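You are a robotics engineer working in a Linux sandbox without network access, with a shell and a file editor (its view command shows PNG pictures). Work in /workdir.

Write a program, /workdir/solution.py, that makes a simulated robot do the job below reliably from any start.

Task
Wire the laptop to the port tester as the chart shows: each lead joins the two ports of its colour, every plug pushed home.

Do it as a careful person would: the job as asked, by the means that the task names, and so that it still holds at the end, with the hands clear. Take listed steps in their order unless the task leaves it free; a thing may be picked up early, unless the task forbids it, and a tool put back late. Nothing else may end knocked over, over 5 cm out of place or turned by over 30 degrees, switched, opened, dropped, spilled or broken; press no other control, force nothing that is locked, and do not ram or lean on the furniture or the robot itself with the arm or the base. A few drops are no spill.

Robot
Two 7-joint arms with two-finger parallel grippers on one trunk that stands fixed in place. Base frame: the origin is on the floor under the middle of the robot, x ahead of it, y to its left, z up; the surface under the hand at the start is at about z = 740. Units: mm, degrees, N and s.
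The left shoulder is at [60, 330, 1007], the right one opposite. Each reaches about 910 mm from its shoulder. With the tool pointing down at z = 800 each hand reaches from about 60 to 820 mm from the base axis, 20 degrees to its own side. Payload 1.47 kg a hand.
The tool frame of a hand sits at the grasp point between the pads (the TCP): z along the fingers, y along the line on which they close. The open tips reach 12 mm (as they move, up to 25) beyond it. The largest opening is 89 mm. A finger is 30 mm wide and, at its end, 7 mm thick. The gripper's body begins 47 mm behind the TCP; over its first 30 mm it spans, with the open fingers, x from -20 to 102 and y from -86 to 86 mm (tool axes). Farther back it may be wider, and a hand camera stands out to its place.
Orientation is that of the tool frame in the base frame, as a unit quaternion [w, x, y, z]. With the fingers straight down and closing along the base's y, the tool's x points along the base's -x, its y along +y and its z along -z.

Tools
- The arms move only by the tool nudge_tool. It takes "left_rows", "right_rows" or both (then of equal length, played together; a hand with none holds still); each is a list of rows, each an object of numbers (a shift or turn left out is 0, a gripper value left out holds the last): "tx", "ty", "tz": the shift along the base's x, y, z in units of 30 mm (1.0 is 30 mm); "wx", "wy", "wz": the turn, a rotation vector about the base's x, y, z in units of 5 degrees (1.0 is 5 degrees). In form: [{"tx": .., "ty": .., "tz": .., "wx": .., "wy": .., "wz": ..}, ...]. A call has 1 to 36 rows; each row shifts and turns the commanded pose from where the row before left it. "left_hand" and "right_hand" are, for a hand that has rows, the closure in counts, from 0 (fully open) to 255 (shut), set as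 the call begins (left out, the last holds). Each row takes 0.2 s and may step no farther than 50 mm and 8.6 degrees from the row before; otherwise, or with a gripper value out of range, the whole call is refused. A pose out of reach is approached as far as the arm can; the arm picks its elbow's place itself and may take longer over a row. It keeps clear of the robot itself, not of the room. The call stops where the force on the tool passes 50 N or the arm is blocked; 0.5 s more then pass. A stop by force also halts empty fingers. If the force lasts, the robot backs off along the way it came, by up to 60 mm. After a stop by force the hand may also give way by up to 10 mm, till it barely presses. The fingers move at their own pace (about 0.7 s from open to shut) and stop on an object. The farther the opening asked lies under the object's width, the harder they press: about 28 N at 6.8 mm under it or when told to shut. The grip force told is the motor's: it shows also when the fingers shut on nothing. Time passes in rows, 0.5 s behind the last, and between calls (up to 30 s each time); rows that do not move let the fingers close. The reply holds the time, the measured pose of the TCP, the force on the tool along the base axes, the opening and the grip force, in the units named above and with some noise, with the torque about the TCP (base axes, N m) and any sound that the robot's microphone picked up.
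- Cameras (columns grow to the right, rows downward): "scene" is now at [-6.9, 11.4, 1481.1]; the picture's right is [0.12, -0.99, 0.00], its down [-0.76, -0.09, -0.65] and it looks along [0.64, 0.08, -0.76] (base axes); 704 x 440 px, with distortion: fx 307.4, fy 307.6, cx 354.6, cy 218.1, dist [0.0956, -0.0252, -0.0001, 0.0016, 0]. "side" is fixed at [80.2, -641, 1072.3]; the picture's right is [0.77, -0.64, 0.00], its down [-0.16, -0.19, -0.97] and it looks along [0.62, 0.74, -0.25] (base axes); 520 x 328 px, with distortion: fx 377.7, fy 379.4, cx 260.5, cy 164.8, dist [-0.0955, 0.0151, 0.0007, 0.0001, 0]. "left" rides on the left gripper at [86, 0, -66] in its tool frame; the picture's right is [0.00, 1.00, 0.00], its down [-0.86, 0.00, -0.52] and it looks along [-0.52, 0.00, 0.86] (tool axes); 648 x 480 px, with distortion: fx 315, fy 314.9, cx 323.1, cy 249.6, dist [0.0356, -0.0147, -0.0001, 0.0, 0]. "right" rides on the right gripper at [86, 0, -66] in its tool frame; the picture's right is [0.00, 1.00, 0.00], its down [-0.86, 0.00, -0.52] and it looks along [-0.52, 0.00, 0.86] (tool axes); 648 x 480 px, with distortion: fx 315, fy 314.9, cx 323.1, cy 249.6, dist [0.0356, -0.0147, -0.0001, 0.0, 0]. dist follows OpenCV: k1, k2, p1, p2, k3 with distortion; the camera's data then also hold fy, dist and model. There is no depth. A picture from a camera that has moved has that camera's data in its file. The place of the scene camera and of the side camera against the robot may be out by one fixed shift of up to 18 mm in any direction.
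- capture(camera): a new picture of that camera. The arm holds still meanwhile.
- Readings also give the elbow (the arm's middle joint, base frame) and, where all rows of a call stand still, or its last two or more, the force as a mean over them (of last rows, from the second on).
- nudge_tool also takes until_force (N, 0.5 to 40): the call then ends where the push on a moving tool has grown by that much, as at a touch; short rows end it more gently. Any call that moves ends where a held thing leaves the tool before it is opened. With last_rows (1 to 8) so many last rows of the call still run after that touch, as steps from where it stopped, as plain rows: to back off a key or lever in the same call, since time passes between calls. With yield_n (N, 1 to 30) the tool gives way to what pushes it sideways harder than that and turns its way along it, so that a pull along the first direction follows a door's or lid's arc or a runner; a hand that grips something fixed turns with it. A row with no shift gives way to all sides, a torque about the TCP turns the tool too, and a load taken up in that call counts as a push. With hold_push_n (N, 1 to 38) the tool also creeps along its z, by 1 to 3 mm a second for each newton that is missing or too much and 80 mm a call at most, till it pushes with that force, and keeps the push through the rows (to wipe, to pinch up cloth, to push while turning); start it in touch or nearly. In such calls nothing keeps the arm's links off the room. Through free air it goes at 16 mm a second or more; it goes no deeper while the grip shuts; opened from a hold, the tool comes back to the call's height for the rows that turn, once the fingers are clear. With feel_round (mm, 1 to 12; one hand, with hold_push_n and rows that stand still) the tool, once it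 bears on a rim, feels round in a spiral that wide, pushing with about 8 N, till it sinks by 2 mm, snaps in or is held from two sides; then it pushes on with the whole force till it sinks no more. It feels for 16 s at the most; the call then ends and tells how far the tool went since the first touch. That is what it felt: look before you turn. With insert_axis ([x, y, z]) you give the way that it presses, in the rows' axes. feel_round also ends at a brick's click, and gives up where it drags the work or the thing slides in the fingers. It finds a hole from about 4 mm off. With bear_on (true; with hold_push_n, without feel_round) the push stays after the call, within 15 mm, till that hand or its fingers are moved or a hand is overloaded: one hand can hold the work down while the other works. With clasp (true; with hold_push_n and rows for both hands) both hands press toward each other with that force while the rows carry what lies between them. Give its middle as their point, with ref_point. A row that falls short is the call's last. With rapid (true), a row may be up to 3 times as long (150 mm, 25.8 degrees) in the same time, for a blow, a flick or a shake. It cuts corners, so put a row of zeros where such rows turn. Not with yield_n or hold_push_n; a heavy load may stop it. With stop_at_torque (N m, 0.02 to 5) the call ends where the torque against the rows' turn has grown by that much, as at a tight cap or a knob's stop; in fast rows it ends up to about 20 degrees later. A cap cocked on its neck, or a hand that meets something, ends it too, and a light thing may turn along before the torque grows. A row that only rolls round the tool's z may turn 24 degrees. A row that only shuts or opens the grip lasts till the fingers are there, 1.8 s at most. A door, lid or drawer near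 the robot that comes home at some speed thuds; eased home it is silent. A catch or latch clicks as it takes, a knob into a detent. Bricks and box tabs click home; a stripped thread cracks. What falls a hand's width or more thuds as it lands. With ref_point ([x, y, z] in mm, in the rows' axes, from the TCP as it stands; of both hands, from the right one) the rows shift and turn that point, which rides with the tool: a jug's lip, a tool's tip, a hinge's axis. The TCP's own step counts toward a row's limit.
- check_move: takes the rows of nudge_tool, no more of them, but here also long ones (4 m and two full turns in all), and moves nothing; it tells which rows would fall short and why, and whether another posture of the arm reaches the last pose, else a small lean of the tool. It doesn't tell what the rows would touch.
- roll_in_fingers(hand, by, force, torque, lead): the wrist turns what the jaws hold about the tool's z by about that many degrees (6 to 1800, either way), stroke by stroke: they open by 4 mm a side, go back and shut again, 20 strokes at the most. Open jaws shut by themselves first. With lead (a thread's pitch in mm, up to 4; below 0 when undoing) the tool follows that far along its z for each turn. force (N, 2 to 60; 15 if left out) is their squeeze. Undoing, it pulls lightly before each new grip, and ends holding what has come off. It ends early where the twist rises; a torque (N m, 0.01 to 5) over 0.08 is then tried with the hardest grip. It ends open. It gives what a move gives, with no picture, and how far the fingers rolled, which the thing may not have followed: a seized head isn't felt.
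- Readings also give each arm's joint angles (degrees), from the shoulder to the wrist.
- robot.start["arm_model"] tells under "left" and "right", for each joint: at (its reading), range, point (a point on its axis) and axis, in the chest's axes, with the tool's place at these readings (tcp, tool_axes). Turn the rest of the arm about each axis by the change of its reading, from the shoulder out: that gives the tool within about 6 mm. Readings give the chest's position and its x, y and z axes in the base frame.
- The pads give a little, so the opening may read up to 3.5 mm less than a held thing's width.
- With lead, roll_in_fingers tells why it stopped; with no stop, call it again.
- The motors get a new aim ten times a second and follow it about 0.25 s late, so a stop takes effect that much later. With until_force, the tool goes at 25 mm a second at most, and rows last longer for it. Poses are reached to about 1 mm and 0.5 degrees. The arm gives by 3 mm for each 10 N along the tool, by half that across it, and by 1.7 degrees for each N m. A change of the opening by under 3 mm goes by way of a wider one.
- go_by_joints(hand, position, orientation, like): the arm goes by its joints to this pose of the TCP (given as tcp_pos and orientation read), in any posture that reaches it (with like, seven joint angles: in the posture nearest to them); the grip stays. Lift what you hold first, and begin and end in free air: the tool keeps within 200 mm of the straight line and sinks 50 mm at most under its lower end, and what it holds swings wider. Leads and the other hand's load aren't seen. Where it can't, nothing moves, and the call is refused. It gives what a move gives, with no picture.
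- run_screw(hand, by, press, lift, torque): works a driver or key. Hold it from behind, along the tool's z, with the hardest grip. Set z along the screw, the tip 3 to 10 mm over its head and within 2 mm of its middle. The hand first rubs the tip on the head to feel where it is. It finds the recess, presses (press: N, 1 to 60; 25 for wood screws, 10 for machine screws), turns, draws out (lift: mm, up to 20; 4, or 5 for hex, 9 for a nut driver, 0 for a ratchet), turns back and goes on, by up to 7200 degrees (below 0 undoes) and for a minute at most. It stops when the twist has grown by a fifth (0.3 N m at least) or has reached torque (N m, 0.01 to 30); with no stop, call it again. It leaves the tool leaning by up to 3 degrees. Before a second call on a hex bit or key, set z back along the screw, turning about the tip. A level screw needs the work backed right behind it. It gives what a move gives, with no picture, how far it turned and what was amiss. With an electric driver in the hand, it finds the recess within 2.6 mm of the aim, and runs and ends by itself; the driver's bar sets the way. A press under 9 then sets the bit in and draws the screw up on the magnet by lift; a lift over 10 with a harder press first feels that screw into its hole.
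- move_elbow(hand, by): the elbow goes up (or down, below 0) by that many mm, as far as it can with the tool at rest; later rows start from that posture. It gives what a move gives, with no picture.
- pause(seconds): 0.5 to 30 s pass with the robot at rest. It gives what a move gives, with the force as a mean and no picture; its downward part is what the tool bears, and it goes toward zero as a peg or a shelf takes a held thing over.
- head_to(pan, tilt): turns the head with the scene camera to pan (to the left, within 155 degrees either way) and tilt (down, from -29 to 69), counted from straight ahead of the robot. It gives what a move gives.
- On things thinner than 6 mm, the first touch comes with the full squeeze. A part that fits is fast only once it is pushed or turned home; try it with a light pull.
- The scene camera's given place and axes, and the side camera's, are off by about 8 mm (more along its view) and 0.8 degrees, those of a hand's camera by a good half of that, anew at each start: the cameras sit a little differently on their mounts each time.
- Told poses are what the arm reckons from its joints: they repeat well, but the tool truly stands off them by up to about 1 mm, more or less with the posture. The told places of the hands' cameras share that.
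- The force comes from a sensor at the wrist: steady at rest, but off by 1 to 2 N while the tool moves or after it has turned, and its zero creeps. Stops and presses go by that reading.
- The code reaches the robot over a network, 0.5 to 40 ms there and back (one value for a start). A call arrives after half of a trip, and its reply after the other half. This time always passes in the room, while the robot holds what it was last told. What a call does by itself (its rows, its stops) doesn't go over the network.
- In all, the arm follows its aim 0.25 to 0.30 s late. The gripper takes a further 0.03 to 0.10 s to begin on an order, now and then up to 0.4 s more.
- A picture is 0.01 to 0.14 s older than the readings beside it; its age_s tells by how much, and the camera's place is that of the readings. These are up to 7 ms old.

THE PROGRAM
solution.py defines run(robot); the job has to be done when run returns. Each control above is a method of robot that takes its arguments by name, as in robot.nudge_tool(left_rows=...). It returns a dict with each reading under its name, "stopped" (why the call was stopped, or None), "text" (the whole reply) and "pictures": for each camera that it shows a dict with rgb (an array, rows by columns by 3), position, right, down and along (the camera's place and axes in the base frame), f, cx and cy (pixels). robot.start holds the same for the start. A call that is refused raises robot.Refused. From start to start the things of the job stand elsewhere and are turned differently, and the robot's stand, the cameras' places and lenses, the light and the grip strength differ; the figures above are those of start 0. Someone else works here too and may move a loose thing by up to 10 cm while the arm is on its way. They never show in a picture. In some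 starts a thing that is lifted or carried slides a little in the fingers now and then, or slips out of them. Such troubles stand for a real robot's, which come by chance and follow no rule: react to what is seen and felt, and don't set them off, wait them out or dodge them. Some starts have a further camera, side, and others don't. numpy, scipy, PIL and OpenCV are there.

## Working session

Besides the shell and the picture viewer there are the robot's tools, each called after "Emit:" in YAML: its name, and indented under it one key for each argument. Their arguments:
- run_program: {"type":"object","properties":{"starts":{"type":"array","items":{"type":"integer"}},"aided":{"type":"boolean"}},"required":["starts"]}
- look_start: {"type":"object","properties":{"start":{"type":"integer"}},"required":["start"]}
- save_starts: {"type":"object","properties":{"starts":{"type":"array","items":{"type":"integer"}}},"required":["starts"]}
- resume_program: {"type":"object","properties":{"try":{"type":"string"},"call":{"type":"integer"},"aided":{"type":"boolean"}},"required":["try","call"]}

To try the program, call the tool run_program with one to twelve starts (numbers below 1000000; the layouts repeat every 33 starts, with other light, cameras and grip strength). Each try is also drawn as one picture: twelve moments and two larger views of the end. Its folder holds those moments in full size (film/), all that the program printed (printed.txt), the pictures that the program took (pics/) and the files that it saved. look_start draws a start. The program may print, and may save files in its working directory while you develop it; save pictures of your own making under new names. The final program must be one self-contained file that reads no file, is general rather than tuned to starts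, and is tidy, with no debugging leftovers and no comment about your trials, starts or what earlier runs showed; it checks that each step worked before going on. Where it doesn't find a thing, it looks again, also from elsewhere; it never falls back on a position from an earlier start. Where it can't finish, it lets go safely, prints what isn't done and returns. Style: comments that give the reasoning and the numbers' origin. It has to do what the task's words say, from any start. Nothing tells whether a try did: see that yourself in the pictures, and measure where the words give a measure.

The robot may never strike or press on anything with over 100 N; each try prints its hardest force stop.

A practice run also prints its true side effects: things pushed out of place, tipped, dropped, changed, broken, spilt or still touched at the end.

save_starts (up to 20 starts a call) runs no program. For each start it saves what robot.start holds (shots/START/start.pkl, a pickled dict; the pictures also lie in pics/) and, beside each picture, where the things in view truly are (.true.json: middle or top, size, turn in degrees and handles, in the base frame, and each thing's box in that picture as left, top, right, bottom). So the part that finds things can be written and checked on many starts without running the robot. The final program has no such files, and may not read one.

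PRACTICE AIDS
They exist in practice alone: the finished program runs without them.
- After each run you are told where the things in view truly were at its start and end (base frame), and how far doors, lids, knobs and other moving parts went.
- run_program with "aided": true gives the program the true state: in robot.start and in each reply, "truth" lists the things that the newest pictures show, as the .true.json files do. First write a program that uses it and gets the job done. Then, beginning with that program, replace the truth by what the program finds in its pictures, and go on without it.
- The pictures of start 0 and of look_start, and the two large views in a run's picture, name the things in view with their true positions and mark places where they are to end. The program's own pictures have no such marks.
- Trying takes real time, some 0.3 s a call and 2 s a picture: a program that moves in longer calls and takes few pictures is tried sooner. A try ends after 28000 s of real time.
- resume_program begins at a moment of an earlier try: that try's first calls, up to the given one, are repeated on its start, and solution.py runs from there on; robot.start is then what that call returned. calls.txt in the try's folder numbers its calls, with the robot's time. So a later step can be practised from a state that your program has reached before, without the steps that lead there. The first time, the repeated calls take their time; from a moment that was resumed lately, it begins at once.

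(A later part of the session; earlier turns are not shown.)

```bash
cd /workdir && cat src/d_plug.py src/e_arm.py
```

```text
# ----------------------------------------------------------------------------------------------
# Finding and measuring plugs
# ----------------------------------------------------------------------------------------------

class Plug:
    """A plug's pose: the middle of its body, the heading of its tip, the tip's rise, its roll."""

    def __init__(self, colour, pose, quality=0.0):
        self.colour, self.kind = colour, KINDS[colour]
        self.pose = np.array(pose, float)
        self.middle = self.pose[:3]
        self.heading, self.rise, self.roll = self.pose[3:]
        self.axes = Rotation.from_euler("ZYX", (self.heading, -self.rise, self.roll), degrees=True).as_matrix()
        self.quality = quality

    def at(self, points):
        return self.middle + np.asarray(points, float) @ self.axes.T

    def along(self, distances):
        return self.middle + np.multiply.outer(distances, self.axes[:, 0])

    @property
    def tip(self):
        return self.along(self.kind.length / 2 + self.kind.tip)

    def outline(self):
        """The corners, in its own frame, of what shows in its colour.

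        Of a white plug only the top is brighter than the table. A round one is an eight-sided prism.
        """
        kind = self.kind
        if kind.round:
            section = [toward(22.5 + 45 * i)[:2] * kind.width / 2 / np.cos(np.pi / 8) for i in range(8)]
        else:
            levels = (1,) if kind.hue is None else (-1, 1)
            section = [(y * kind.width / 2, z * kind.height / 2) for y in (-1, 1) for z in levels]
        return np.array([(x * kind.length / 2, y, z) for x in (-1, 1) for y, z in section])


class Plan:
    """A map of a level plane, one cell a millimetre: rows go along x and columns along y."""

    def __init__(self, x_range, y_range):
        self.corner = np.array([x_range[0], y_range[0]], float)
        self.x, self.y = np.meshgrid(np.arange(*x_range), np.arange(*y_range), indexing="ij")

    def pixels(self, view, z):
        return view.project(np.stack([self.x, self.y, np.full(self.x.shape, z)], -1)).astype(np.float32)

    def read(self, layer, points):
        cells = np.asarray(points, float)[..., :2] - self.corner
        return map_coordinates(layer, cells.reshape(-1, 2).T, order=1).reshape(cells.shape[:-1])[()]


def flatten(image, pixels):
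    return cv2.remap(image, pixels, None, cv2.INTER_LINEAR)


def disc(diameter):
    return cv2.getStructuringElement(cv2.MORPH_ELLIPSE, (int(diameter) | 1,) * 2)


def shown_above(kind):
    """How far over a plug's middle its colour shows: of a white one, that is the top."""
    return kind.height / 2 if kind.hue is None else 0.0


@lru_cache(maxsize=None)
def plug_template(kind, heading, reach=36):
    """Weights for a plan: colour on the body and on the cone behind it, none beside or before it."""
    x, y = np.mgrid[-reach:reach + 1, -reach:reach + 1]
    cos, sin, _ = toward(heading)
    ahead, aside = x * cos + y * sin, np.abs(y * cos - x * sin)
    half_length, half_width = kind.length / 2, kind.width / 2
    body = (abs(ahead) < half_length) & (aside < half_width)
    cone = (-ahead > half_length + 3) & (-ahead < half_length + 16) & (aside < 2)
    ring = (abs(ahead) < half_length + 12) & (aside < half_width + 7)
    ring &= ((abs(ahead) > half_length + 3) | (aside > half_width + 2)) & ((ahead > 0) | (aside > 5))
    nose = ring & (ahead > 0) & (aside < 3)
    return (body / body.sum() + 0.2 * (cone / cone.sum() - nose / nose.sum()) - ring / ring.sum()).astype(np.float32)


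def spot_lumps(view, colour, plan, floor, usable):
    """Where the colour is thicker than a cable, taking it to lie at the height floor."""
    kind = KINDS[colour]
    z = floor + kind.height / 2
    like = np.minimum(flatten(view.likeness(colour) * usable, plan.pixels(view, z + shown_above(kind))), 1.0)
    # Blurring by a third of the body's width keeps a plug and thins a cable out. What has over
    # four times a plug's area is a cloth, a tray or some such thing.
    bulk = cv2.GaussianBlur(like, (0, 0), 0.33 * kind.width)
    _, labels = cv2.connectedComponents(np.uint8(cv2.GaussianBlur(like, (0, 0), 7) > 0.3))
    large = (np.bincount(labels.ravel()) > 4 * kind.length * (kind.width + 4))[labels] & (labels > 0)
    bulk[share(large, 15) > 1e-3] = 0
    lumps = []
    while bulk.max() > 0.42 and len(lumps) < 8:
        row, column = np.unravel_index(bulk.argmax(), bulk.shape)
        lumps.append(np.r_[plan.corner + (row, column), z])
        cv2.circle(bulk, (int(column), int(row)), 24, 0, -1)
    return lumps


def match_plug(view, colour, place, usable):
    """The level plug near place that the view bears out best."""
    kind, reach = KINDS[colour], 54
    plan = Plan(*[(round(c) - reach, round(c) + reach + 1) for c in place[:2]])
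    like = np.minimum(flatten(view.likeness(colour) * usable, plan.pixels(view, place[2] + shown_above(kind))), 1.0)
    scores = {heading: cv2.matchTemplate(like, plug_template(kind, heading), cv2.TM_CCORR) for heading in range(0, 360, 6)}
    heading = max(scores, key=lambda h: scores[h].max())
    best = scores[heading]
    cell = np.array(np.unravel_index(best.argmax(), best.shape)) + reach - len(best) // 2
    return Plug(colour, (*(plan.corner + cell), place[2], heading, 0, 0), best.max())


def trace_outline(view, plug, reach):
    """Follow the plug's expected outline and look within reach pixels for where its colour ends.

    Gives the outline's points in the plug's frame, their outward normals in the picture, the edge
    found for each and how much the likeness drops there.
    """
    model = plug.outline()
    uv = view.project(plug.at(model))
    hull = cv2.convexHull(uv.astype(np.float32), returnPoints=False).ravel()
    points, normals = [np.zeros((0, 3))], [np.zeros((0, 2))]
    for i, j in zip(hull, np.roll(hull, -1)):
        side = uv[j] - uv[i]
        count = int(np.linalg.norm(side) / 2.0)
        if count:
            normal = np.array([side[1], -side[0]]) / np.linalg.norm(side)
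            # The ends are left out, since the corners are rounded.
            share = 0.1 + 0.8 * (np.arange(count) + 0.5) / count
            points.append(model[i] + share[:, None] * (model[j] - model[i]))
            normals.append(np.tile(normal * np.sign(normal @ (uv[i] - uv.mean(0))), (count, 1)))
    points, normals = np.concatenate(points), np.concatenate(normals)
    uv = view.project(plug.at(points))
    # Where the cone and the cable cross the outline there is no edge.
    tail = view.project(plug.along(-plug.kind.length / 2 - np.arange(0.0, 2 * RELIEF)))
    scale = view.focal[0] / max((plug.middle - view.place) @ view.axes[2], 1.0)
    clear = (np.linalg.norm(uv[:, None] - tail, axis=2).min(1) > 3.8 * scale) & view.shows(uv)
    points, normals, uv = points[clear], normals[clear], uv[clear]

    offsets = np.arange(-reach - 2.0, reach + 2.01, 0.5)
    profiles = sample(view.likeness(plug.colour), uv[:, None] + offsets[:, None] * normals[:, None])
    slopes = -gaussian_filter1d(profiles, 1.0, axis=1, order=1)
    best = np.argmax(slopes * np.exp(-0.5 * (offsets / reach) ** 2) * (abs(offsets) <= reach), axis=1)
    places = offsets[0] + 0.5 * np.array([peak(slope, i) for slope, i in zip(slopes, best)])
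    rows = np.arange(len(best))
    drop = profiles[rows, np.maximum(best - 4, 0)] - profiles[rows, np.minimum(best + 4, len(offsets) - 1)]
    return points, normals, uv + places[:, None] * normals, drop


def fit_plug(views, plug, freedom, reaches=(7.0, 4.0, 2.5)):
    """Lay the plug's outline on the edges in the views. freedom: how far each number may be off.

    The result's quality is the share of the outline that lies within a pixel of a clear edge.
    """
    prior, freedom = plug.pose, np.maximum(freedom, 1e-3)
    state = np.zeros(7)  # the pose's change in units of freedom, and how much blur swells the outline

    def misfit(state):
        moved = Plug(plug.colour, prior + state[:6] * freedom)
        return [((view.project(moved.at(points)) - edges) * normals).sum(1) + 0.3 * state[6]
                for view, (points, normals, edges, _) in zip(views, traces)]

    def cost(state):
        errors = np.concatenate(misfit(state))
        # Stray edges count less and less; neighbouring points share their errors, hence the 0.7.
        return np.r_[0.7 * weights * np.sign(errors) * np.sqrt(np.log1p((errors / 0.6) ** 2)), state]

    for reach in reaches:
        traces = [trace_outline(view, plug, reach) for view in views]
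        weights = np.clip((np.concatenate([trace[3] for trace in traces]) - 0.15) / 0.25, 0, 1)
        state = least_squares(cost, state, xtol=1e-3, ftol=1e-3, max_nfev=15).x
        plug = Plug(plug.colour, prior + state[:6] * freedom)
    plug.quality = float(np.sum(weights * (abs(np.concatenate(misfit(state))) < 1.0)) / max(len(weights), 10))
    return plug


def locate_plug(views, colour, lump, usable):
    """The whole pose of a lump in the first view, from two views: its cable may hold a plug up or tilt it."""
    kind = KINDS[colour]
    ray = lump + shown_above(kind) * UP - views[0].place
    middles = lump + np.outer(np.arange(0.0, 106.0, 2.0) / ray[2], ray)
    window = np.mgrid[-20:21, -20:21, 0:1].reshape(3, -1).T + shown_above(kind) * UP
    a, b = (np.minimum(sample(view.likeness(colour), view.project(middles[:, None] + window)), 1) for view in views)
    overlap = np.minimum(a, b).sum(1) / (np.maximum(a, b).sum(1) + 1)
    rough = match_plug(views[0], colour, middles[overlap.argmax()], usable)
    best = Plug(colour, rough.pose)
    for rise, roll in ((0, 0), (-20, 0), (20, 0), (-40, 0), (0, 35), (0, -35), (0, 90)):
        if rough.quality > 0.4 and best.quality < 0.88 and not (roll and kind.round):
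            plug = fit_plug(views, Plug(colour, (*rough.pose[:4], rise, roll)), (5, 5, 5, 12, 15, 0 if kind.round else 15))
            if plug.quality > best.quality + 0.03:
                best = plug
    return best


def rims(kind):
    """Points on three cross edges of the body: front top, rear bottom and rear top (beside the cone).

    They are set in by 0.3 mm, since the edges are rounded.
    """
    length, width, height = kind.length / 2 - 0.3, kind.width / 2, kind.height / 2 - 0.3

    def rim(x, inner, up):
        return [(x, side * y, up * (np.sqrt(width ** 2 - y ** 2) - 0.3 if kind.round else height))
                for y in np.linspace(inner, width - 1, 5) for side in (-1, 1)]

    return np.array([rim(length, 0.5, 1), rim(-length, 3.6, -1), rim(-length, 3.6, 1)])


def steps_at(view, kind, points):
    """How much lighter, and how much more of a plug's colour, the picture gets downward across each rim.

    The logarithm makes a step in the shade count as much as one in the light.
    """
    uv = view.project(points)
    slope = np.gradient(cv2.GaussianBlur(np.log(view.rgb + 12), (0, 0), 0.8), axis=0)
    steps = np.stack([sample(slope[..., channel], uv).mean(-1) for channel in range(3)], -1)
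    tint = np.log(cv2.cvtColor(np.float32([[[kind.hue or 0, kind.sat, 1]]]), cv2.COLOR_HSV2RGB)[0, 0])
    tint -= tint.mean()
    return steps.mean(-1), steps @ tint / max(np.linalg.norm(tint), 1e-6)


def plug_in_port(views, plug):
    """By how many mm a plug stands out of the seat given; None if it isn't there at all."""
    kind, outs = plug.kind, np.arange(-2.0, 14.1, 0.25)
    top = plug.at([(x, y * kind.width, kind.height / 2) for x in range(-12, 3, 2) for y in np.linspace(-0.35, 0.35, 5)])
    # Another lead may hide the plug in one view, but not in all.
    if all(np.mean(sample(view.likeness(plug.colour), view.project(top)) > 0.5) < 0.5 for view in views):
        return None
    score = 0.0
    for view in views:
        light, more = steps_at(view, kind, plug.at(rims(kind) - outs[:, None, None, None] * (1, 0, 0)))
        score += np.sqrt(np.maximum(light[:, 2], 0)) + np.sqrt(np.maximum(more[:, 1], 0))
    # The rear rims are found to 1 mm. The cone and shadows give edges too, so bare metal has to show as well.
    nose = plug.at([(kind.length / 2 - 0.5, y, 1.5) for y in (-1, 0, 1)])
    bare = any(sample(view.likeness(plug.colour), view.project(nose)).mean() < 0.5 for view in views)
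    return outs[score.argmax()] if bare and score[outs < 2].max() < 0.75 * score.max() else 0.0


def plug_in_hand(view, held):
    """How a plug sits in the fingers (hand frame), and by how many mm its front differs from held.

    The fingers hide its sides, but its front edge gives its place across the line of sight, and
    its length in the picture gives its rise.
    """
    kind, frame = held.kind, view.tool_axes @ FLIP
    ray = held.middle - (view.place - view.tcp) @ frame
    across = np.array([-ray[2], 0.0, ray[0]]) / np.hypot(ray[0], ray[2])
    shifts, rises = np.arange(-8.0, 8.1, 0.2), np.arange(-39.0, 30.1, 1.5)
    pivot = np.array([kind.length / 2, 0.0, kind.height / 2])
    fronts = held.at(pivot) + np.outer(shifts, across)
    points = np.array([(rims(kind) - pivot) @ turn("y", -rise).T for rise in rises]) + fronts[:, None, None, None]
    light, more = steps_at(view, kind, view.tcp + points @ frame.T)
    if kind.hue is None:
        # White gets lighter up to its front edge, so that is the first place where it gets darker.
        darker = np.maximum(-light[..., 0], 0)
        earlier = np.maximum.accumulate(np.pad(darker, ((7, 0), (0, 0))), axis=0)[:-7]
        edges, weights, stiffness = (darker - earlier, abs(light[..., 1]), abs(light[..., 2])), (1.5, 0.6, 0.6), 0.008
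    else:
        edges, weights, stiffness = (-more[..., 0], more[..., 1], abs(light[..., 2])), (1.0, 1.0, 0.4), 0.002
    score = np.tensordot(weights, np.sqrt(np.maximum(edges, 0)), 1)
    best = np.argmax(score - 0.0015 * shifts[:, None] ** 2 - stiffness * abs(rises - held.rise))
    i, j = np.unravel_index(best, score.shape)
    return Plug(held.colour, (*(fronts[i] - turn("y", -rises[j]) @ pivot), 0, rises[j], 0), score[i, j]), shifts[i]


# ----------------------------------------------------------------------------------------------
# Moving
# ----------------------------------------------------------------------------------------------

class Arm:
    """One arm with its camera. Rows are relative, so it keeps track of the commanded pose."""

    def __init__(self, body, name):
        self.body, self.name = body, name
        self.side = 1.0 if name == "left" else -1.0
        start = body.robot.start
        self.shoulder = np.add(start["arm_model"][name]["point"][0], start["chest position"])
        self.mount, self.cast, self.rig = np.zeros(6), np.ones(3), None
        self.aim, self.aim_axes = self.place, self.axes
        self.width = self.held = None  # of what it holds: the opening, and a plug's pose in the hand frame

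    def read(self, what):
        return self.body.reading[f"{self.name}_{what}"]

    @property
    def place(self):
        return np.array(self.read("tcp_pos"), float)

    @property
    def axes(self):
        return Rotation.from_quat(np.roll(self.read("orientation"), -1)).as_matrix()

    @property
    def opening(self):
        return self.read("grip_width")

    @property
    def holding(self):
        return self.width is not None and abs(self.opening - self.width) < 1.5

    @property
    def lean(self):
        return np.degrees(np.arcsin(-self.aim_axes[2, 0]))

    @property
    def heading(self):
        return self.wound(heading_of(self.aim_axes[:, 1]) - 90.0, self.aim, self.read("joint angles")[6])

    def wound(self, heading, place, wrist=0.0):
        """heading plus the whole turns that bring the last joint nearest to the angle wrist.

        That joint is at 0 when the hand heads for its own shoulder. Headings counted this way can
        be blended straight: the joint then never has to pass its stops at 175 degrees.
        """
        middle = heading_of(place - self.shoulder) + self.side * (180.0 + wrist)
        return middle + wrap(heading - middle)

    def slack(self, place, lean=0.0):
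        """How far from stretched the arm is with the TCP at place, the fingers down or leaning along x.

        From arm_model: the wrist is 247 mm behind the TCP and 76 mm inward, and 648 mm from the shoulder at most.
        """
        offset = np.asarray(place, float) - 247.0 * tool_axes(0.0, lean)[:, 2] - self.shoulder
        return 648.0 - np.hypot(np.hypot(offset[..., 0], offset[..., 1]) - 76.0, offset[..., 2])

    def within(self, place, margin=10.0, lean=0.0):
        """place, drawn toward the shoulder as far as needed to be in reach."""
        inward = -toward(heading_of(place - self.shoulder))
        return next(place + d * inward for d in np.arange(0.0, 900.0, 4.0) if self.slack(place + d * inward, lean) > margin)

    def bearable(self, heading, place, limit=150.0):
        """The wound heading, cut to what the last joint can do without the elbow swinging out."""
        middle = heading_of(place - self.shoulder) + self.side * 180.0
        return np.clip(heading, middle - limit, middle + limit)

    def reaches(self, tips, heading, margin, limit):
        """Whether the fingertips get there with margin to spare and the last joint within limit."""
        heading = self.wound(heading, tips)
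        return (self.slack(tips + FINGER_REACH * UP) > margin) & (self.bearable(heading, tips, limit) == heading)

    def wrist_limit(self, place):
        """Near the last joint's stop the robot swings the elbow out. That is harmless while the upper
        arm leans ahead; where it stands upright, the swing runs on into the shoulder's stop."""
        upright = np.interp(place[2] - self.shoulder[2], (-237, -171, -107, -17, 93), (350, 402, 445, 480, 492))
        return np.interp(np.linalg.norm((place - self.shoulder)[:2]) - upright, (10, 60), (150, 200))

    def route(self, stops, step=40.0, ramp=2):
        """Poses, one a row, through stops of (place, heading[, lean]), easing in and out over ramp rows."""
        knots = np.array([(*self.aim, self.heading, self.lean)]
                         + [(*s[0], self.bearable(s[1], s[0], self.wrist_limit(s[0])), s[2] if len(s) > 2 else 0.0) for s in stops])
        legs = np.diff(knots, axis=0)
        rows = np.maximum(np.linalg.norm(legs[:, :3], axis=1) / step, np.linalg.norm(legs[:, 3:], axis=1) / 7.8)
        marks = np.r_[0.0, np.cumsum(rows + 1e-6)]
        pace = np.zeros(0)
        while pace.sum() < marks[-1]:
            index = np.arange(len(pace) + 1)
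            pace = np.minimum((np.minimum(index, index[::-1]) + 0.7) / ramp, 1.0)
        along = marks[-1] * np.cumsum(pace) / pace.sum()
        poses = np.stack([np.interp(along, marks, column) for column in knots.T], 1)
        return [(pose[:3], tool_axes(pose[3], pose[4])) for pose in poses]

    def go(self, *stops, step=40.0, ramp=2, **options):
        return self.body.play({self: self.route(stops, step, ramp)}, **options)

    def shift(self, by, step=40.0, **options):
        """Move straight, in even rows, without turning."""
        count = max(1, int(np.ceil(np.linalg.norm(by) / step)))
        poses = [(self.aim + np.multiply(by, i / count), self.aim_axes) for i in range(1, count + 1)]
        return self.body.play({self: poses}, **options)

    def open(self, opening):
        self.shift(np.zeros(3), opening=opening, rest=1)

    def shut(self):
        self.shift(np.zeros(3), opening=0, rest=2)

    def unwind(self, place, heading):
        """Go to a pose in the plain posture: elbow up, last joint on the near side of its stops."""
        azimuth = heading_of(place - self.shoulder)
        like = [-self.side * azimuth, 10.0, 0.0, 110.0, 0.0, 60.0, self.side * (heading - azimuth) - 180.0]
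        orientation = np.roll(Rotation.from_matrix(tool_axes(heading)).as_quat(), 1)
        try:
            self.body.reading = self.body.robot.go_by_joints(
                hand=self.name, position=list(map(float, place)), orientation=list(map(float, orientation)),
                like=list(map(float, np.clip(like, -175, 175))))
            self.aim, self.aim_axes = self.place, self.axes
        except self.body.robot.Refused:
            note("REFUSED unwind")
            self.go((place, heading))
        note("unwind", self.name, self.place - place, self.read("joint angles"), self.body.reading["stopped"])

    def look(self):
        picture = self.body.robot.capture(camera=self.name)["pictures"][self.name]
        return View(picture, self.place, self.opening, self.mount, self.cast)


class Body:
    """The robot with its newest readings."""

    def __init__(self, robot):
        self.robot, self.reading = robot, robot.start
        self.told = ""
        self.arms = [Arm(self, "left"), Arm(self, "right")]

    def play(self, routes, opening=None, rest=0, **options):
        """Run each arm's poses together; rest adds still rows. True if nothing stopped them."""
        count = max(map(len, routes.values())) + rest
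        self.told = ""
        for first in range(0, count, 36):
            call, paths = dict(options), {}
            for arm, poses in routes.items():
                path = paths[arm] = [(arm.aim, arm.aim_axes)]
                path += [poses[min(i, len(poses) - 1)] for i in range(first, min(first + 36, count))]
                call[f"{arm.name}_rows"] = [row_between(a, b) for a, b in zip(path, path[1:])]
                if opening is not None:
                    call[f"{arm.name}_hand"] = int(np.clip(round((88.9 - opening) * 255 / 88.9), 0, 255))
            forces = {arm: np.array(arm.read("contact_force")) for arm in routes}
            self.reading = self.robot.nudge_tool(**call)
            self.told += self.reading["text"]
            stopped = bool(self.reading["stopped"])
            for arm, path in paths.items():
                arm.aim, arm.aim_axes = path[-1]
                off = Rotation.from_matrix(arm.axes @ arm.aim_axes.T).as_rotvec(degrees=True)
                trace(arm, off, options)
                lag = arm.place - arm.aim
                astray = np.linalg.norm(lag) > 4.0 or np.linalg.norm(off) > 2.0
                pressing = (arm.read("contact_force") - forces[arm]) @ lag > 7 * np.linalg.norm(lag)
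                stopped |= astray
                # A stop or a row out of reach moves the robot's own aim to where the tool is.
                # A tool that presses on something lags behind its aim, which stays.
                # Otherwise the reading scatters round the aim, and only nudges our copy of it.
                trust = 1.0 if self.reading["stopped"] else 0.0 if pressing else 1.0 if astray else 0.25
                arm.aim = arm.aim + trust * lag
                arm.aim_axes = Rotation.from_rotvec(trust * off, degrees=True).as_matrix() @ arm.aim_axes
            if stopped:
                return False
        return True


def row_between(a, b):
    shift = (b[0] - a[0]) / 30.0
    spin = Rotation.from_matrix(b[1] @ a[1].T).as_rotvec(degrees=True)
    spin *= min(1.0, 8.5 / max(np.linalg.norm(spin), 1e-9)) / 5.0
    return dict(zip(("tx", "ty", "tz", "wx", "wy", "wz"), map(float, (*shift, *spin))))
```

```bash
cd /workdir && cat src/f_table.py src/z_debug.py; ls runs | tail -30
```

```text
# ----------------------------------------------------------------------------------------------
# What lies on the table
# ----------------------------------------------------------------------------------------------

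# Where the fingers can take a lead: on a plug's body or, with plug None, on its cable.
# port is the row that the plug sits in, if any.
Hold = namedtuple("Hold", "colour place heading plug cost port", defaults=(None,))


def seated(rig, row, colour):
    """A plug as it sits when it is home: its shoulder against the port's face."""
    middle = rig.port(row, colour) - rig.axes[:, 0] * KINDS[colour].length / 2
    return Plug(colour, (*middle, rig.heading, 0, 0))


def anchor_of(rig, home, colour):
    """Where the cable leaves the plug that is home; None for a lead that is still loose."""
    for row in ROWS:
        if (row, colour) in home:
            return seated(rig, row, colour).along(-KINDS[colour].length / 2 - RELIEF)
    return None


def hold_on(plug, table, cost=0.0, grip=GRIP):
    """The fingertips come level with the plug's underside."""
    place = plug.along(grip) + tool_axes(plug.heading, plug.rise)[:, 2] * plug.kind.height / 2
    return Hold(plug.colour, np.r_[place[:2], max(place[2], table)], plug.heading, plug, cost)


def raise_hold(views, hold):
    """A hold on a cable from the first view, at the height where the second view has that cable too."""
    stretch = hold.place + CABLE_Z * UP + np.outer(np.arange(-10.0, 11.0, 2.0), toward(hold.heading))
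    rays = stretch - views[0].place
    points = stretch + np.multiply.outer(np.arange(61.0), rays / rays[:, 2:])
    uv = views[1].project(points)
    seen = np.minimum(sample(views[1].likeness(hold.colour), uv), 1) * views[1].shows(uv)
    agreed = gaussian_filter1d(seen.mean(1), 1.5, mode="nearest")
    height = agreed.argmax()
    # Where there is room under the cable, the fingertips go 8 mm below its middle.
    place = np.r_[points[height].mean(0)[:2], hold.place[2] + max(height + CABLE_Z - 8, 0)]
    return hold._replace(place=place, cost=hold.cost + 0.2 * height) if agreed[height] > 0.45 else None


def plug_boxes(rig, home, length=33):
    """The plugs in their ports, in the rig's frame."""
    ports = [rig.local(rig.port(row, colour)) for row, colour in home]
    return [((x - length, x), (y - 13, y + 13), (z - 9, z + 9)) for x, y, z in ports]


def solid_boxes(rig, home):
    return [TESTER_BOX, LAPTOP_BOX] + plug_boxes(rig, home)


def hand_fits(rig, home, place, heading, opening, gap=3.0):
    """Whether the hand stays clear of the rig by gap with its fingertips down at place."""
    # Along the heading, half the width and the height over the tips of: tips, fingers, joints, links, body, camera.
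    parts = (((-15, 15), opening / 2 + 7, 0), ((-15, 15), opening / 2 + 15, 17), ((-17, 17), opening / 2 + 25, 40),
             ((-20, 20), opening / 2 + 45, 55), ((-38, 38), 70, 72), ((-102, -38), 16, 72))
    points = np.array([(x, y, z - gap) for (back, front), half, z in parts
                       for x in np.linspace(back - gap, front + gap, 7) for y in np.linspace(-half - gap, half + gap, 9)])
    x, y, z = rig.local(place + points @ turn("z", heading).T).T
    return not any(((xs[0] < x) & (x < xs[1]) & (ys[0] < y) & (y < ys[1]) & (z < zs[1])).any()
                   for xs, ys, zs in solid_boxes(rig, home))


def share(mask, size):
    """For each cell, how much of the square of that size round it is set."""
    return cv2.blur(np.float32(mask), (size, size))


class Table(Plan):
    """A map of a part of the table, filled in view by view."""

    def __init__(self, rig, home, x_range, y_range):
        super().__init__(np.round(x_range), np.round(y_range))
        self.rig, self.home, self.z = rig, home, rig.origin[2]
        self.places = np.stack([self.x, self.y, np.full(self.x.shape, self.z)], -1)
        self.inward = rig.local(self.places)[..., 0] + STRIP
        self.grey = np.zeros(self.x.shape, bool)
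        self.colours = {colour: np.zeros(self.x.shape, bool) for colour in KINDS}
        self.range = np.full(self.x.shape, np.inf)
        self.plugs = []

    def add(self, view):
        """Each cell is taken from the nearest camera that shows it."""
        pixels = self.pixels(view, self.z + CABLE_Z)
        distance = np.linalg.norm(self.places - view.place, axis=2)
        nearer = (flatten(self.unmasked(view), pixels) > 0) & (distance < self.range) & (self.inward > 0)
        self.range[nearer] = distance[nearer]
        _, sat, value = (flatten(channel, pixels) for channel in view.hsv)
        plain = nearer & (sat < 0.17)
        if plain.any():
            self.grey[nearer] = (plain & (value > 0.45 * np.median(value[plain])))[nearer]
        for colour in KINDS:
            self.colours[colour][nearer] = flatten(view.likeness(colour), pixels)[nearer] > 0.45

    def unmasked(self, view, colour="white"):
        """The pixels that show no fixed thing of that colour. Much of the rig is white, so all of it counts."""
        boxes = solid_boxes(self.rig, self.home)
        if colour != "white":
            boxes = plug_boxes(self.rig, [port for port in self.home if port[1] == colour], 48)
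            for patch in PATCHES:
                half = (4, 19, 19) if patch.upright else (12, 19, 2)
                boxes += [np.add(patch.middle, np.outer((-1, 1), half)).T] * (patch.colour == colour)
        usable = view.free.copy()
        for box in boxes:
            view.fill(usable, self.rig.at(corners(box)), 0)
        return usable

    def _lumps(self, view, colour, usable):
        """Lumps of a colour, without those on the chart behind the laptop. White shows only against the table."""
        lumps = [(lump, *self.rig.local(lump)) for lump in spot_lumps(view, colour, self, self.z, usable)]
        return [lump for lump, x, y, _ in lumps if (x > 2 - STRIP or colour != "white") and (x < 220 or abs(y) > 230)]

    def spot_plugs(self, view, colour):
        """Note what may be plugs in one view, taking them to lie flat on the table."""
        usable = self.unmasked(view, colour)
        for lump in self._lumps(view, colour, usable):
            rough = match_plug(view, colour, lump, usable)
            if rough.quality > 0.5:
                plug = fit_plug([view], rough, (5, 5, 0, 10, 0, 0))
                plug.quality = (plug.quality + min(rough.quality, 1.0)) / 2
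                # Among the finished leads a plug may hang well above the table, and then fits badly.
                self._keep(view, plug, 0.45 if self.home and abs(self.rig.local(lump)[1]) < 260 else 0.7)

    def locate_plugs(self, views, colour):
        """Note the plugs that two views agree on, however they lie."""
        usable = self.unmasked(views[0], colour)
        for lump in self._lumps(views[0], colour, usable):
            self._keep(views[0], locate_plug(views, colour, lump, usable), 0.65)

    def _keep(self, view, plug, least):
        same = [p for p in self.plugs if p.colour == plug.colour and np.linalg.norm(p.middle - plug.middle) < 35]
        if plug.quality > max([least] + [p.quality for p in same]):
            plug.crowding = {grip: self._crowding(view, plug, grip) for grip in (GRIP, *NOSE_GRIPS)}
            self.plugs = [p for p in self.plugs if p not in same] + [plug]

    def _crowding(self, view, plug, grip):
        """The share of the fingers' landing places, left and right of a plug, that leads take up."""
        kind, usable = plug.kind, self.unmasked(view)
        view.fill(usable, plug.at(corners([(-size / 2 - 2, size / 2 + 2) for size in kind[2:5]])), 0)
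        spots = [(x + grip, side * (kind.width / 2 + y), 3 - kind.height / 2)
                 for x in range(-17, 18) for y in range(2, 13) for side in (-1, 1)]
        uv = view.project(plug.middle + spots @ turn("z", plug.heading).T)
        taken = np.any([sample(view.likeness(colour), uv) > 0.5 for colour in KINDS], 0)
        return float(np.mean(taken & view.shows(uv, usable)))

    def lead(self, colour):
        """The cells of a lead: its colour on the grey table, without wide things such as cloth or tray."""
        cells = self.colours[colour] & (self.inward > 9)  # the table's edge glints white
        cells &= (share(share(cells, 41) > 0.62, 71) < 1e-4) & (share(self.grey, 41) > 0.3)
        # Specks such as metal tips are left out.
        _, labels, stats, _ = cv2.connectedComponentsWithStats(cv2.dilate(np.uint8(cells), disc(11)))
        return np.uint8(cells & (np.hypot(stats[:, 2], stats[:, 3]) > 55)[labels])

    def room(self, colour):
        """For each cell, how far the nearest thing is that is neither bare table nor that lead."""
        others = np.any([self.lead(other) for other in KINDS if other != colour], 0)
        bare = cv2.morphologyEx(np.uint8(self.grey), cv2.MORPH_CLOSE, disc(5))
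        free = (bare | cv2.dilate(self.lead(colour), disc(27))) & ~others
        return cv2.distanceTransform(free | (self.inward < 6), cv2.DIST_L2, 5)

    def crossings(self):
        """The pairs (upper, lower) of leads that cross: the upper one fills a short gap in the lower."""
        leads = {colour: self.lead(colour) for colour in KINDS}
        cover = {}
        for lower, cells in leads.items():
            bridged = np.zeros_like(cells)
            for heading in range(0, 180, 10):
                end = np.round(17 * toward(heading)[:2]).astype(int)
                line = cv2.line(np.zeros((35, 35), np.uint8), (17 - end).tolist(), (17 + end).tolist(), 1)
                bridged |= cv2.morphologyEx(cells, cv2.MORPH_CLOSE, line)
            cover.update({(upper, lower): int(np.sum(bridged & ~cells & leads[upper])) for upper in KINDS})
        note("cover", {k: v for k, v in cover.items() if v})
        return {(upper, lower) for upper, lower in cover if cover[upper, lower] > 0.35 * cover[lower, upper] + 5}

    def among_loops(self, places, colours=None):
        """Where a hand would bear on the loops of these leads (else, the finished ones). That can pull a plug."""
        x, y, _ = np.moveaxis(self.rig.local(places), -1, 0)
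        colours = colours or [colour for colour in KINDS if all((row, colour) in self.home for row in ROWS)]
        ends = [[port_y(row, colour) for row in ROWS] for colour in colours]
        return (x > -LOOP_REACH - 20) & np.any([(min(ys) - 30 < y) & (y < max(ys) + 30) for ys in ends], 0)

    def plug_holds(self, colour):
        holds = []
        for plug in (plug for plug in self.plugs if plug.colour == colour):
            for grip, crowding in plug.crowding.items():
                # Metal noses are as grey as the table, so the crowding misses them.
                noses = sum(np.linalg.norm(other.tip - plug.along(grip)) < 26 for other in self.plugs if other is not plug)
                cost = 300 * max(crowding - 0.02, 0) + 30 * noses + 40 * self.among_loops(plug.along(grip))
                cost += 60 * max(0.85 - plug.quality, 0) + 30 * (plug.quality < 0.65) + (grip - GRIP)
                holds.append(hold_on(plug, self.z, cost, grip))
        return holds

    def cable_holds(self, colour):
        """Straight, free stretches of the cable, heading for its nearer free end; cheapest near that end."""
        cells = self.lead(colour)
        points = self.places[cells > 0]
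        room, root, holds = self.room(colour), self.root(colour), []
        span = CABLE / 2 if anchor_of(self.rig, self.home, colour) is None else CABLE
        for point in points[::12]:
            near = points[np.linalg.norm(points - point, axis=1) < 16]
            if len(near) > 40:
                spreads, directions = np.linalg.eigh(np.cov(near.T))
                place, along = near.mean(0), directions[:, 2]
                # A 4 mm cable through that circle has a variance of 85 along it and under 2 across.
                if spreads[2] > 50 and spreads[1] < 5 and self.read(room, place) > 12:
                    cost = 0.1 * abs(span - 30 - np.linalg.norm(place - root)) + max(22 - self.read(room, place), 0)
                    cost += 40 * self.among_loops(place)
                    holds.append(Hold(colour, place, heading_of(along * np.sign(np.sum(along * (place - root)))), None, 25 + cost))
        return sorted(holds, key=lambda hold: hold.cost)

    def root(self, colour):
        """The place from which a lead's free end comes: its anchor, or the middle of a loose lead.

        One that doesn't show is taken to lie under the loops, since nothing else hides it.
        """
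        anchor = anchor_of(self.rig, self.home, colour)
        if anchor is not None:
            return anchor
        points = self.places[self.lead(colour) > 0]
        return points.mean(0) if len(points) else self.rig.at((-LOOP_REACH / 2, 0, 0))



import pickle, time, os, traceback
np.set_printoptions(suppress=True, precision=2, linewidth=200)
_T0=time.time(); _N=[0]; _C=[0]; _L=open('log.txt','w'); _B=[None]; _J=[None]
def _p(*a): print(*a,file=_L,flush=True)
def note(*a): _p('#',*[round(float(x),2) if isinstance(x,(float,np.floating)) else x for x in a])
def _state():
    j=_J[0]
    return dict(home=sorted(j.home),twisted={k:bool(v) for k,v in j.twisted.items()},arms=[None if a.rig is None else (a.mount.tolist(),a.cast.tolist(),[*a.rig.origin.tolist(),a.rig.heading]) for a in j.arms],call=_C[0])
def keep(arm,view):
    _N[0]+=1
    pickle.dump(dict(view.picture,rgb=cv2.imencode('.png',view.picture['rgb'])[1],mount=arm.mount,cast=arm.cast,opening=arm.opening,arm=arm.name,tcp=arm.place,rig=None if arm.rig is None else (*arm.rig.origin,arm.rig.heading),truth=_B[0],state=_state(),held=arm.held and (arm.held.colour,arm.held.pose)),open('p%03d.pkl'%_N[0],'wb'))
    _p('  pic p%03d'%_N[0],arm.name)
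    return view
_look=Arm.look
Arm.look=lambda a: keep(a,_look(a))
def trace(arm,off,options):
    r=arm.body.reading
    _p('    >c%d t%.0f r%.0f'%(_C[0],r['clock'],time.time()-_T0),arm.name[0],arm.aim.round(1),'h%.0f'%arm.heading,'e',(arm.place-arm.aim).round(1),off.round(1),'F',arm.read('contact_force'),'w',arm.opening,np.round(arm.read('joint angles')).astype(int),r['text'].split('head pan')[1].partition('\n')[2].replace('\n',' | ').replace('the force on the tool changed by as much as was asked; the commanded pose now lies on the row\'s line, as far along as the tool got','touch')[:400])
class _Count:
    def __init__(s,r): s._r=r
    def __getattr__(s,k):
        v=getattr(s._r,k)
        if k in('start','Refused'): return v
        def f(**kw):
            _C[0]+=1; r=v(**kw)
            if k=='capture': _B[0]=r.get('truth')
            return r
        return f
_RESUME=None; _DROP=0.0; _LEFT=[3]; _RNG=[None]
_play=Body.play
def _dplay(s,routes,**k):
    a=list(routes)[0]; r=routes[a]
    if _RNG[0] is None: _RNG[0]=np.random.default_rng(int(s.robot.start['pictures']['left']['rgb'].sum()))
    if _DROP and _LEFT[0] and len(r)>4 and a.holding and _RNG[0].random()<_DROP*len(r)*(0.3 if 'until_force' in k else 1):
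        _LEFT[0]-=1; n=_RNG[0].integers(2,len(r)-1)
        if _play(s,{a:r[:n]},**{x:y for x,y in k.items() if x!='rest'}):
            note('DROP',(a.place-_J[0].rig.origin).round())
            _play(s,{a:r[n-1:n]},opening=a.opening+12,rest=2); _play(s,{a:r[n-1:n]},opening=0,rest=1)
        return False
    return _play(s,routes,**k)
Body.play=_dplay
_ready=Job.get_ready
def _get_ready(j):
    _J[0]=j
    if not _RESUME: return _ready(j)
    for a,(m,c,r) in zip(j.arms,_RESUME['arms']): a.mount,a.cast,a.rig=np.array(m),np.array(c),Rig(*r)
    j.rig=Rig(*np.mean([r for _,_,r in _RESUME['arms']],0)); j.home|=set(map(tuple,_RESUME['home'])); j.twisted=_RESUME['twisted']; _C[0]=_RESUME['call']
Job.get_ready=_get_ready
_run=run
def run(robot):
    try: _run(_Count(robot))
    except Exception: _p(traceback.format_exc()); raise
017_start41
017_start43
017_start44
017_start46
017_start47
017_start54
017_start65
018_start100
018_start104
018_start114
018_start117
018_start118
018_start119
018_start121
018_start122
018_start124
018_start125
019_start0
020_start122
021_start122
022_start122
023_start122
024_start122
024_start124
024_start126
024_start127
024_start128
024_start129
024_start130
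024_start132
```

```bash
cd /workdir && ls runs/024_start129 | head -20; cat dev/seg.sh; cat dev/top.py | head -40; python dev/top.py 3 024_start129:51,52,55,56,59,60,63,64,67,68,73,74 
```

```text
calls.txt
film
film.png
log.txt
p001.pkl
p002.pkl
p003.pkl
p004.pkl
p005.pkl
p006.pkl
p007.pkl
p008.pkl
p009.pkl
p010.pkl
p011.pkl
p012.pkl
p013.pkl
p014.pkl
p015.pkl
p016.pkl
# seg.sh run c0 c1
awk -v a=$2 -v b=$3 '/^    >c/{n=substr($1,3)+0} n>=a&&n<=b' /workdir/runs/$1/log.txt | sed -e 's/^ *//' -e 's/ r[0-9]* / /' -e 's/  */ /g' -e 's/\[ /[/g' -e 's/ \]/]/g' -e 's/stopped in row \([0-9]*\) ([a-z]* hand)/stop\1/' | cut -c1-${4:-230}
exec(open('/workdir/dev/lib.py').read())
# top.py [cols=2] run:lastpic,lastpic ...   (lastpic = right picture of a survey)
ims=[]; args=sys.argv[1:]; cols=2
if args[0].isdigit(): cols=int(args.pop(0))
for a in args:
    run,ids=a.split(':')
    for i in map(int,ids.split(',')):
        l,r=V(run,i-1),V(run,i); s=1.3*cols/2
        x,y=np.meshgrid(np.arange(110,-240,-s),np.arange(480,-440,-s),indexing='ij')
        pts=r.rig.at(np.stack([x,y,x*0+3],-1))
        A,B=[flatten(v.picture['rgb'],v.project(pts).astype(np.float32))[:,:,::-1] for v in(l,r)]
        im=np.ascontiguousarray(np.where((y>0)[...,None],A,B)); cv2.putText(im,'%s p%d'%(run[9:],i),(2,14),0,.5,(0,255,255)); im[:,-2:]=0; ims.append(im)
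sheet(ims,cols)
```

```bash
cd /workdir && grep -v '^    >' runs/024_start129/log.txt | awk '/pic p050/{f=1} /pic p083/{f=0} f' | grep -E 'survey|options|JOB|close|set down|grasp|SETBACK|pic' | cut -c1-200 | sed 's/{.*//' | tr -d '\n' | sed 's/# /\n/g'; python dev/top.py 3 024_start129:52,56,60,64,68,74,80
```

```text
  pic p050 right
close [ 445.96 -500.41    0.  ] 177.54 0.0 [ 439.95 -500.15  744.68  177.54   -0.19    0.29] 0.88 0.0
grasp red touched -0.2 w 16.0 26.6 0.6 lean 0.0  pic p051 right  pic p052 left  pic p053 right
survey purple(481,26,h199 q0.99 c0.10) green(587,195,h164 q1.00 c0.00) orange(520,-241,h344 q0.63 c0.09) red(501,-412,h292 q0.98 c0.00) orange(469,-216,h158 q1.00 c0.09)
options purple/l/p 103.9 purple/r/p 140.7 green/l/p 93.0 red/l/c 42.7 red/r/p 7.7 orange/l/p 125.7 orange/r/p 108.5 
JOB right red laptop plug  pic p054 right  pic p055 right
close [ 498.53 -406.76    0.  ] 291.79 0.0 [ 500.74 -412.31  744.14  291.79    0.26   -0.25] 0.94 0.0
grasp red touched -0.4 w 16.0 26.7 0.8 lean 0.0
set down [479.   -40.   739.85] -163.59 56.18 reach 255.0 tail 30.0  pic p056 left  pic p057 right
survey purple(481,26,h200 q1.00 c0.09) green(588,194,h163 q1.00 c0.00) orange(523,-242,h342 q0.64 c0.01) orange(469,-216,h159 q1.00 c0.00)
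options purple/l/p 103.9 purple/r/p 139.2 green/l/p 93.3 red/l/c 36.2 red/r/c 42.8 orange/l/p 107.4 orange/r/p 89.1 
JOB left red laptop CABLE  pic p058 left  pic p059 left
close [ 423.74 -150.79    0.  ] 158.19 35.3
grasp red touched 0.1 w 2.8 26.8 0.9 lean 0.0
set down [ 479.   -152.    739.85] 95.32 18.13 reach 159.03 tail 130.97  pic p060 left  pic p061 right
survey purple(481,26,h200 q1.00 c0.09) green(588,195,h163 q1.00 c0.00) orange(521,-241,h343 q0.67 c0.02) orange(469,-215,h158 q1.00 c0.00)
options purple/l/p 103.9 purple/r/p 139.2 green/l/p 93.3 red/l/c 41.7 red/r/c 48.3 orange/l/p 106.7 orange/r/p 89.1 
JOB left red laptop CABLE  pic p062 left  pic p063 left
close [ 449.07 -165.16    4.  ] 165.04 42.55
grasp red touched -0.3 w 2.8 26.9 3.8 lean 0.0
set down [ 479.   -176.    739.85] 93.29 14.87 reach 130.54 tail 150.0  pic p064 left  pic p065 right
survey purple(481,26,h200 q1.00 c0.10) green(588,195,h164 q1.00 c0.00) red(467,-202,h169 q0.52 c0.11) red(533,-232,h7 q0.55 c0.03) orange(524,-242,h345 q0.61 c0.15) red(410,-55,h176 q0.85 c0.00) red
options purple/l/p 103.9 purple/r/p 137.0 green/l/p 98.8 red/l/p 10.1 red/r/p 16.8 orange/l/p 122.0 orange/r/p 89.1 
JOB left red laptop plug  pic p066 left  pic p067 left
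close [420.49 -57.59   3.22] 175.79 21.27 [414.51 -57.15 748.23 175.79   0.12  89.97] 0.97 0.09
grasp red touched -0.46 w 9.9 26.6 3.4 lean 12.0
set down [479.   -40.   739.85] 181.41 21.03 reach 255.0 tail 30.0  pic p068 left  pic p069 right
survey purple(481,26,h200 q0.99 c0.10) green(588,195,h164 q1.00 c0.00) red(487,-13,h142 q0.97 c0.15) red(483,-192,h150 q0.48 c0.06) orange(526,-243,h344 q0.64 c0.10) orange(469,-215,h159 q1.00 c0.00
options purple/l/p 133.9 purple/r/p 166.7 green/l/p 96.3 red/l/c 48.2 red/r/c 54.8 orange/l/p 122.0 orange/r/p 89.1 
JOB left red laptop CABLE  pic p070 left  pic p071 left
SETBACK it is no longer where it was seen  pic p072 left  pic p073 right  pic p074 left  pic p075 right
survey purple(763,135,h23 q0.80 c0.06) green(588,194,h164 q1.00 c0.00) green(794,136,h171 q0.48 c0.00) orange(752,-325,h339 q0.99 c0.00) purple(481,26,h200 q1.00 c0.10) red(487,-13,h141 q0.97 c0.15)
options purple/l/p 141.9 purple/r/p 174.8 green/l/p 95.9 red/l/c 55.3 red/r/c 61.9 orange/l/p 122.0 orange/r/p 89.1 
JOB left red laptop CABLE  pic p076 left  pic p077 left
close [ 506.08 -173.89   29.  ] 124.05 61.54  pic p078 left  pic p079 left
close [ 507.44 -176.2    30.  ] 115.79 62.69
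grasp red touched 0.0 w 3.2 27.1 30.0 lean 0.0
set down [ 551.   -168.    739.85] 129.81 22.98 reach 69.57 tail 150.0  pic p080 left  pic p081 right
survey purple(479,31,h195 q0.99 c0.06) green(588,194,h164 q1.00 c0.00) orange(523,-242,h343 q0.64 c0.02) red(456,1,h87 q0.97 c0.00) orange(469,-215,h159 q1.00 c0.00)
options purple/l/p 119.9 purple/r/p 146.6 green/l/p 112.5 red/l/p 19.0 red/r/p 25.8 orange/l/p 122.0 orange/r/p 89.1 
JOB left red laptop plug  pic p082 left
```

View /workdir/view/a.png

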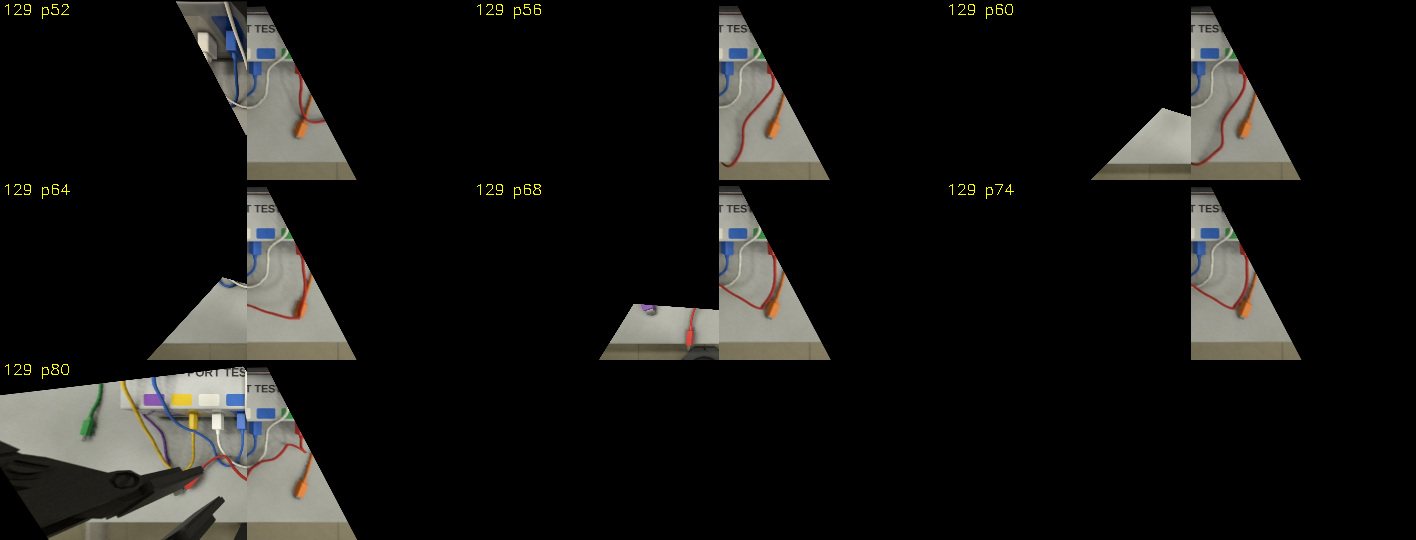

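```bash
cd /workdir && python dev/top.py 2 024_start129:53,57,61,65,69,81
```

```text
(no output)
```

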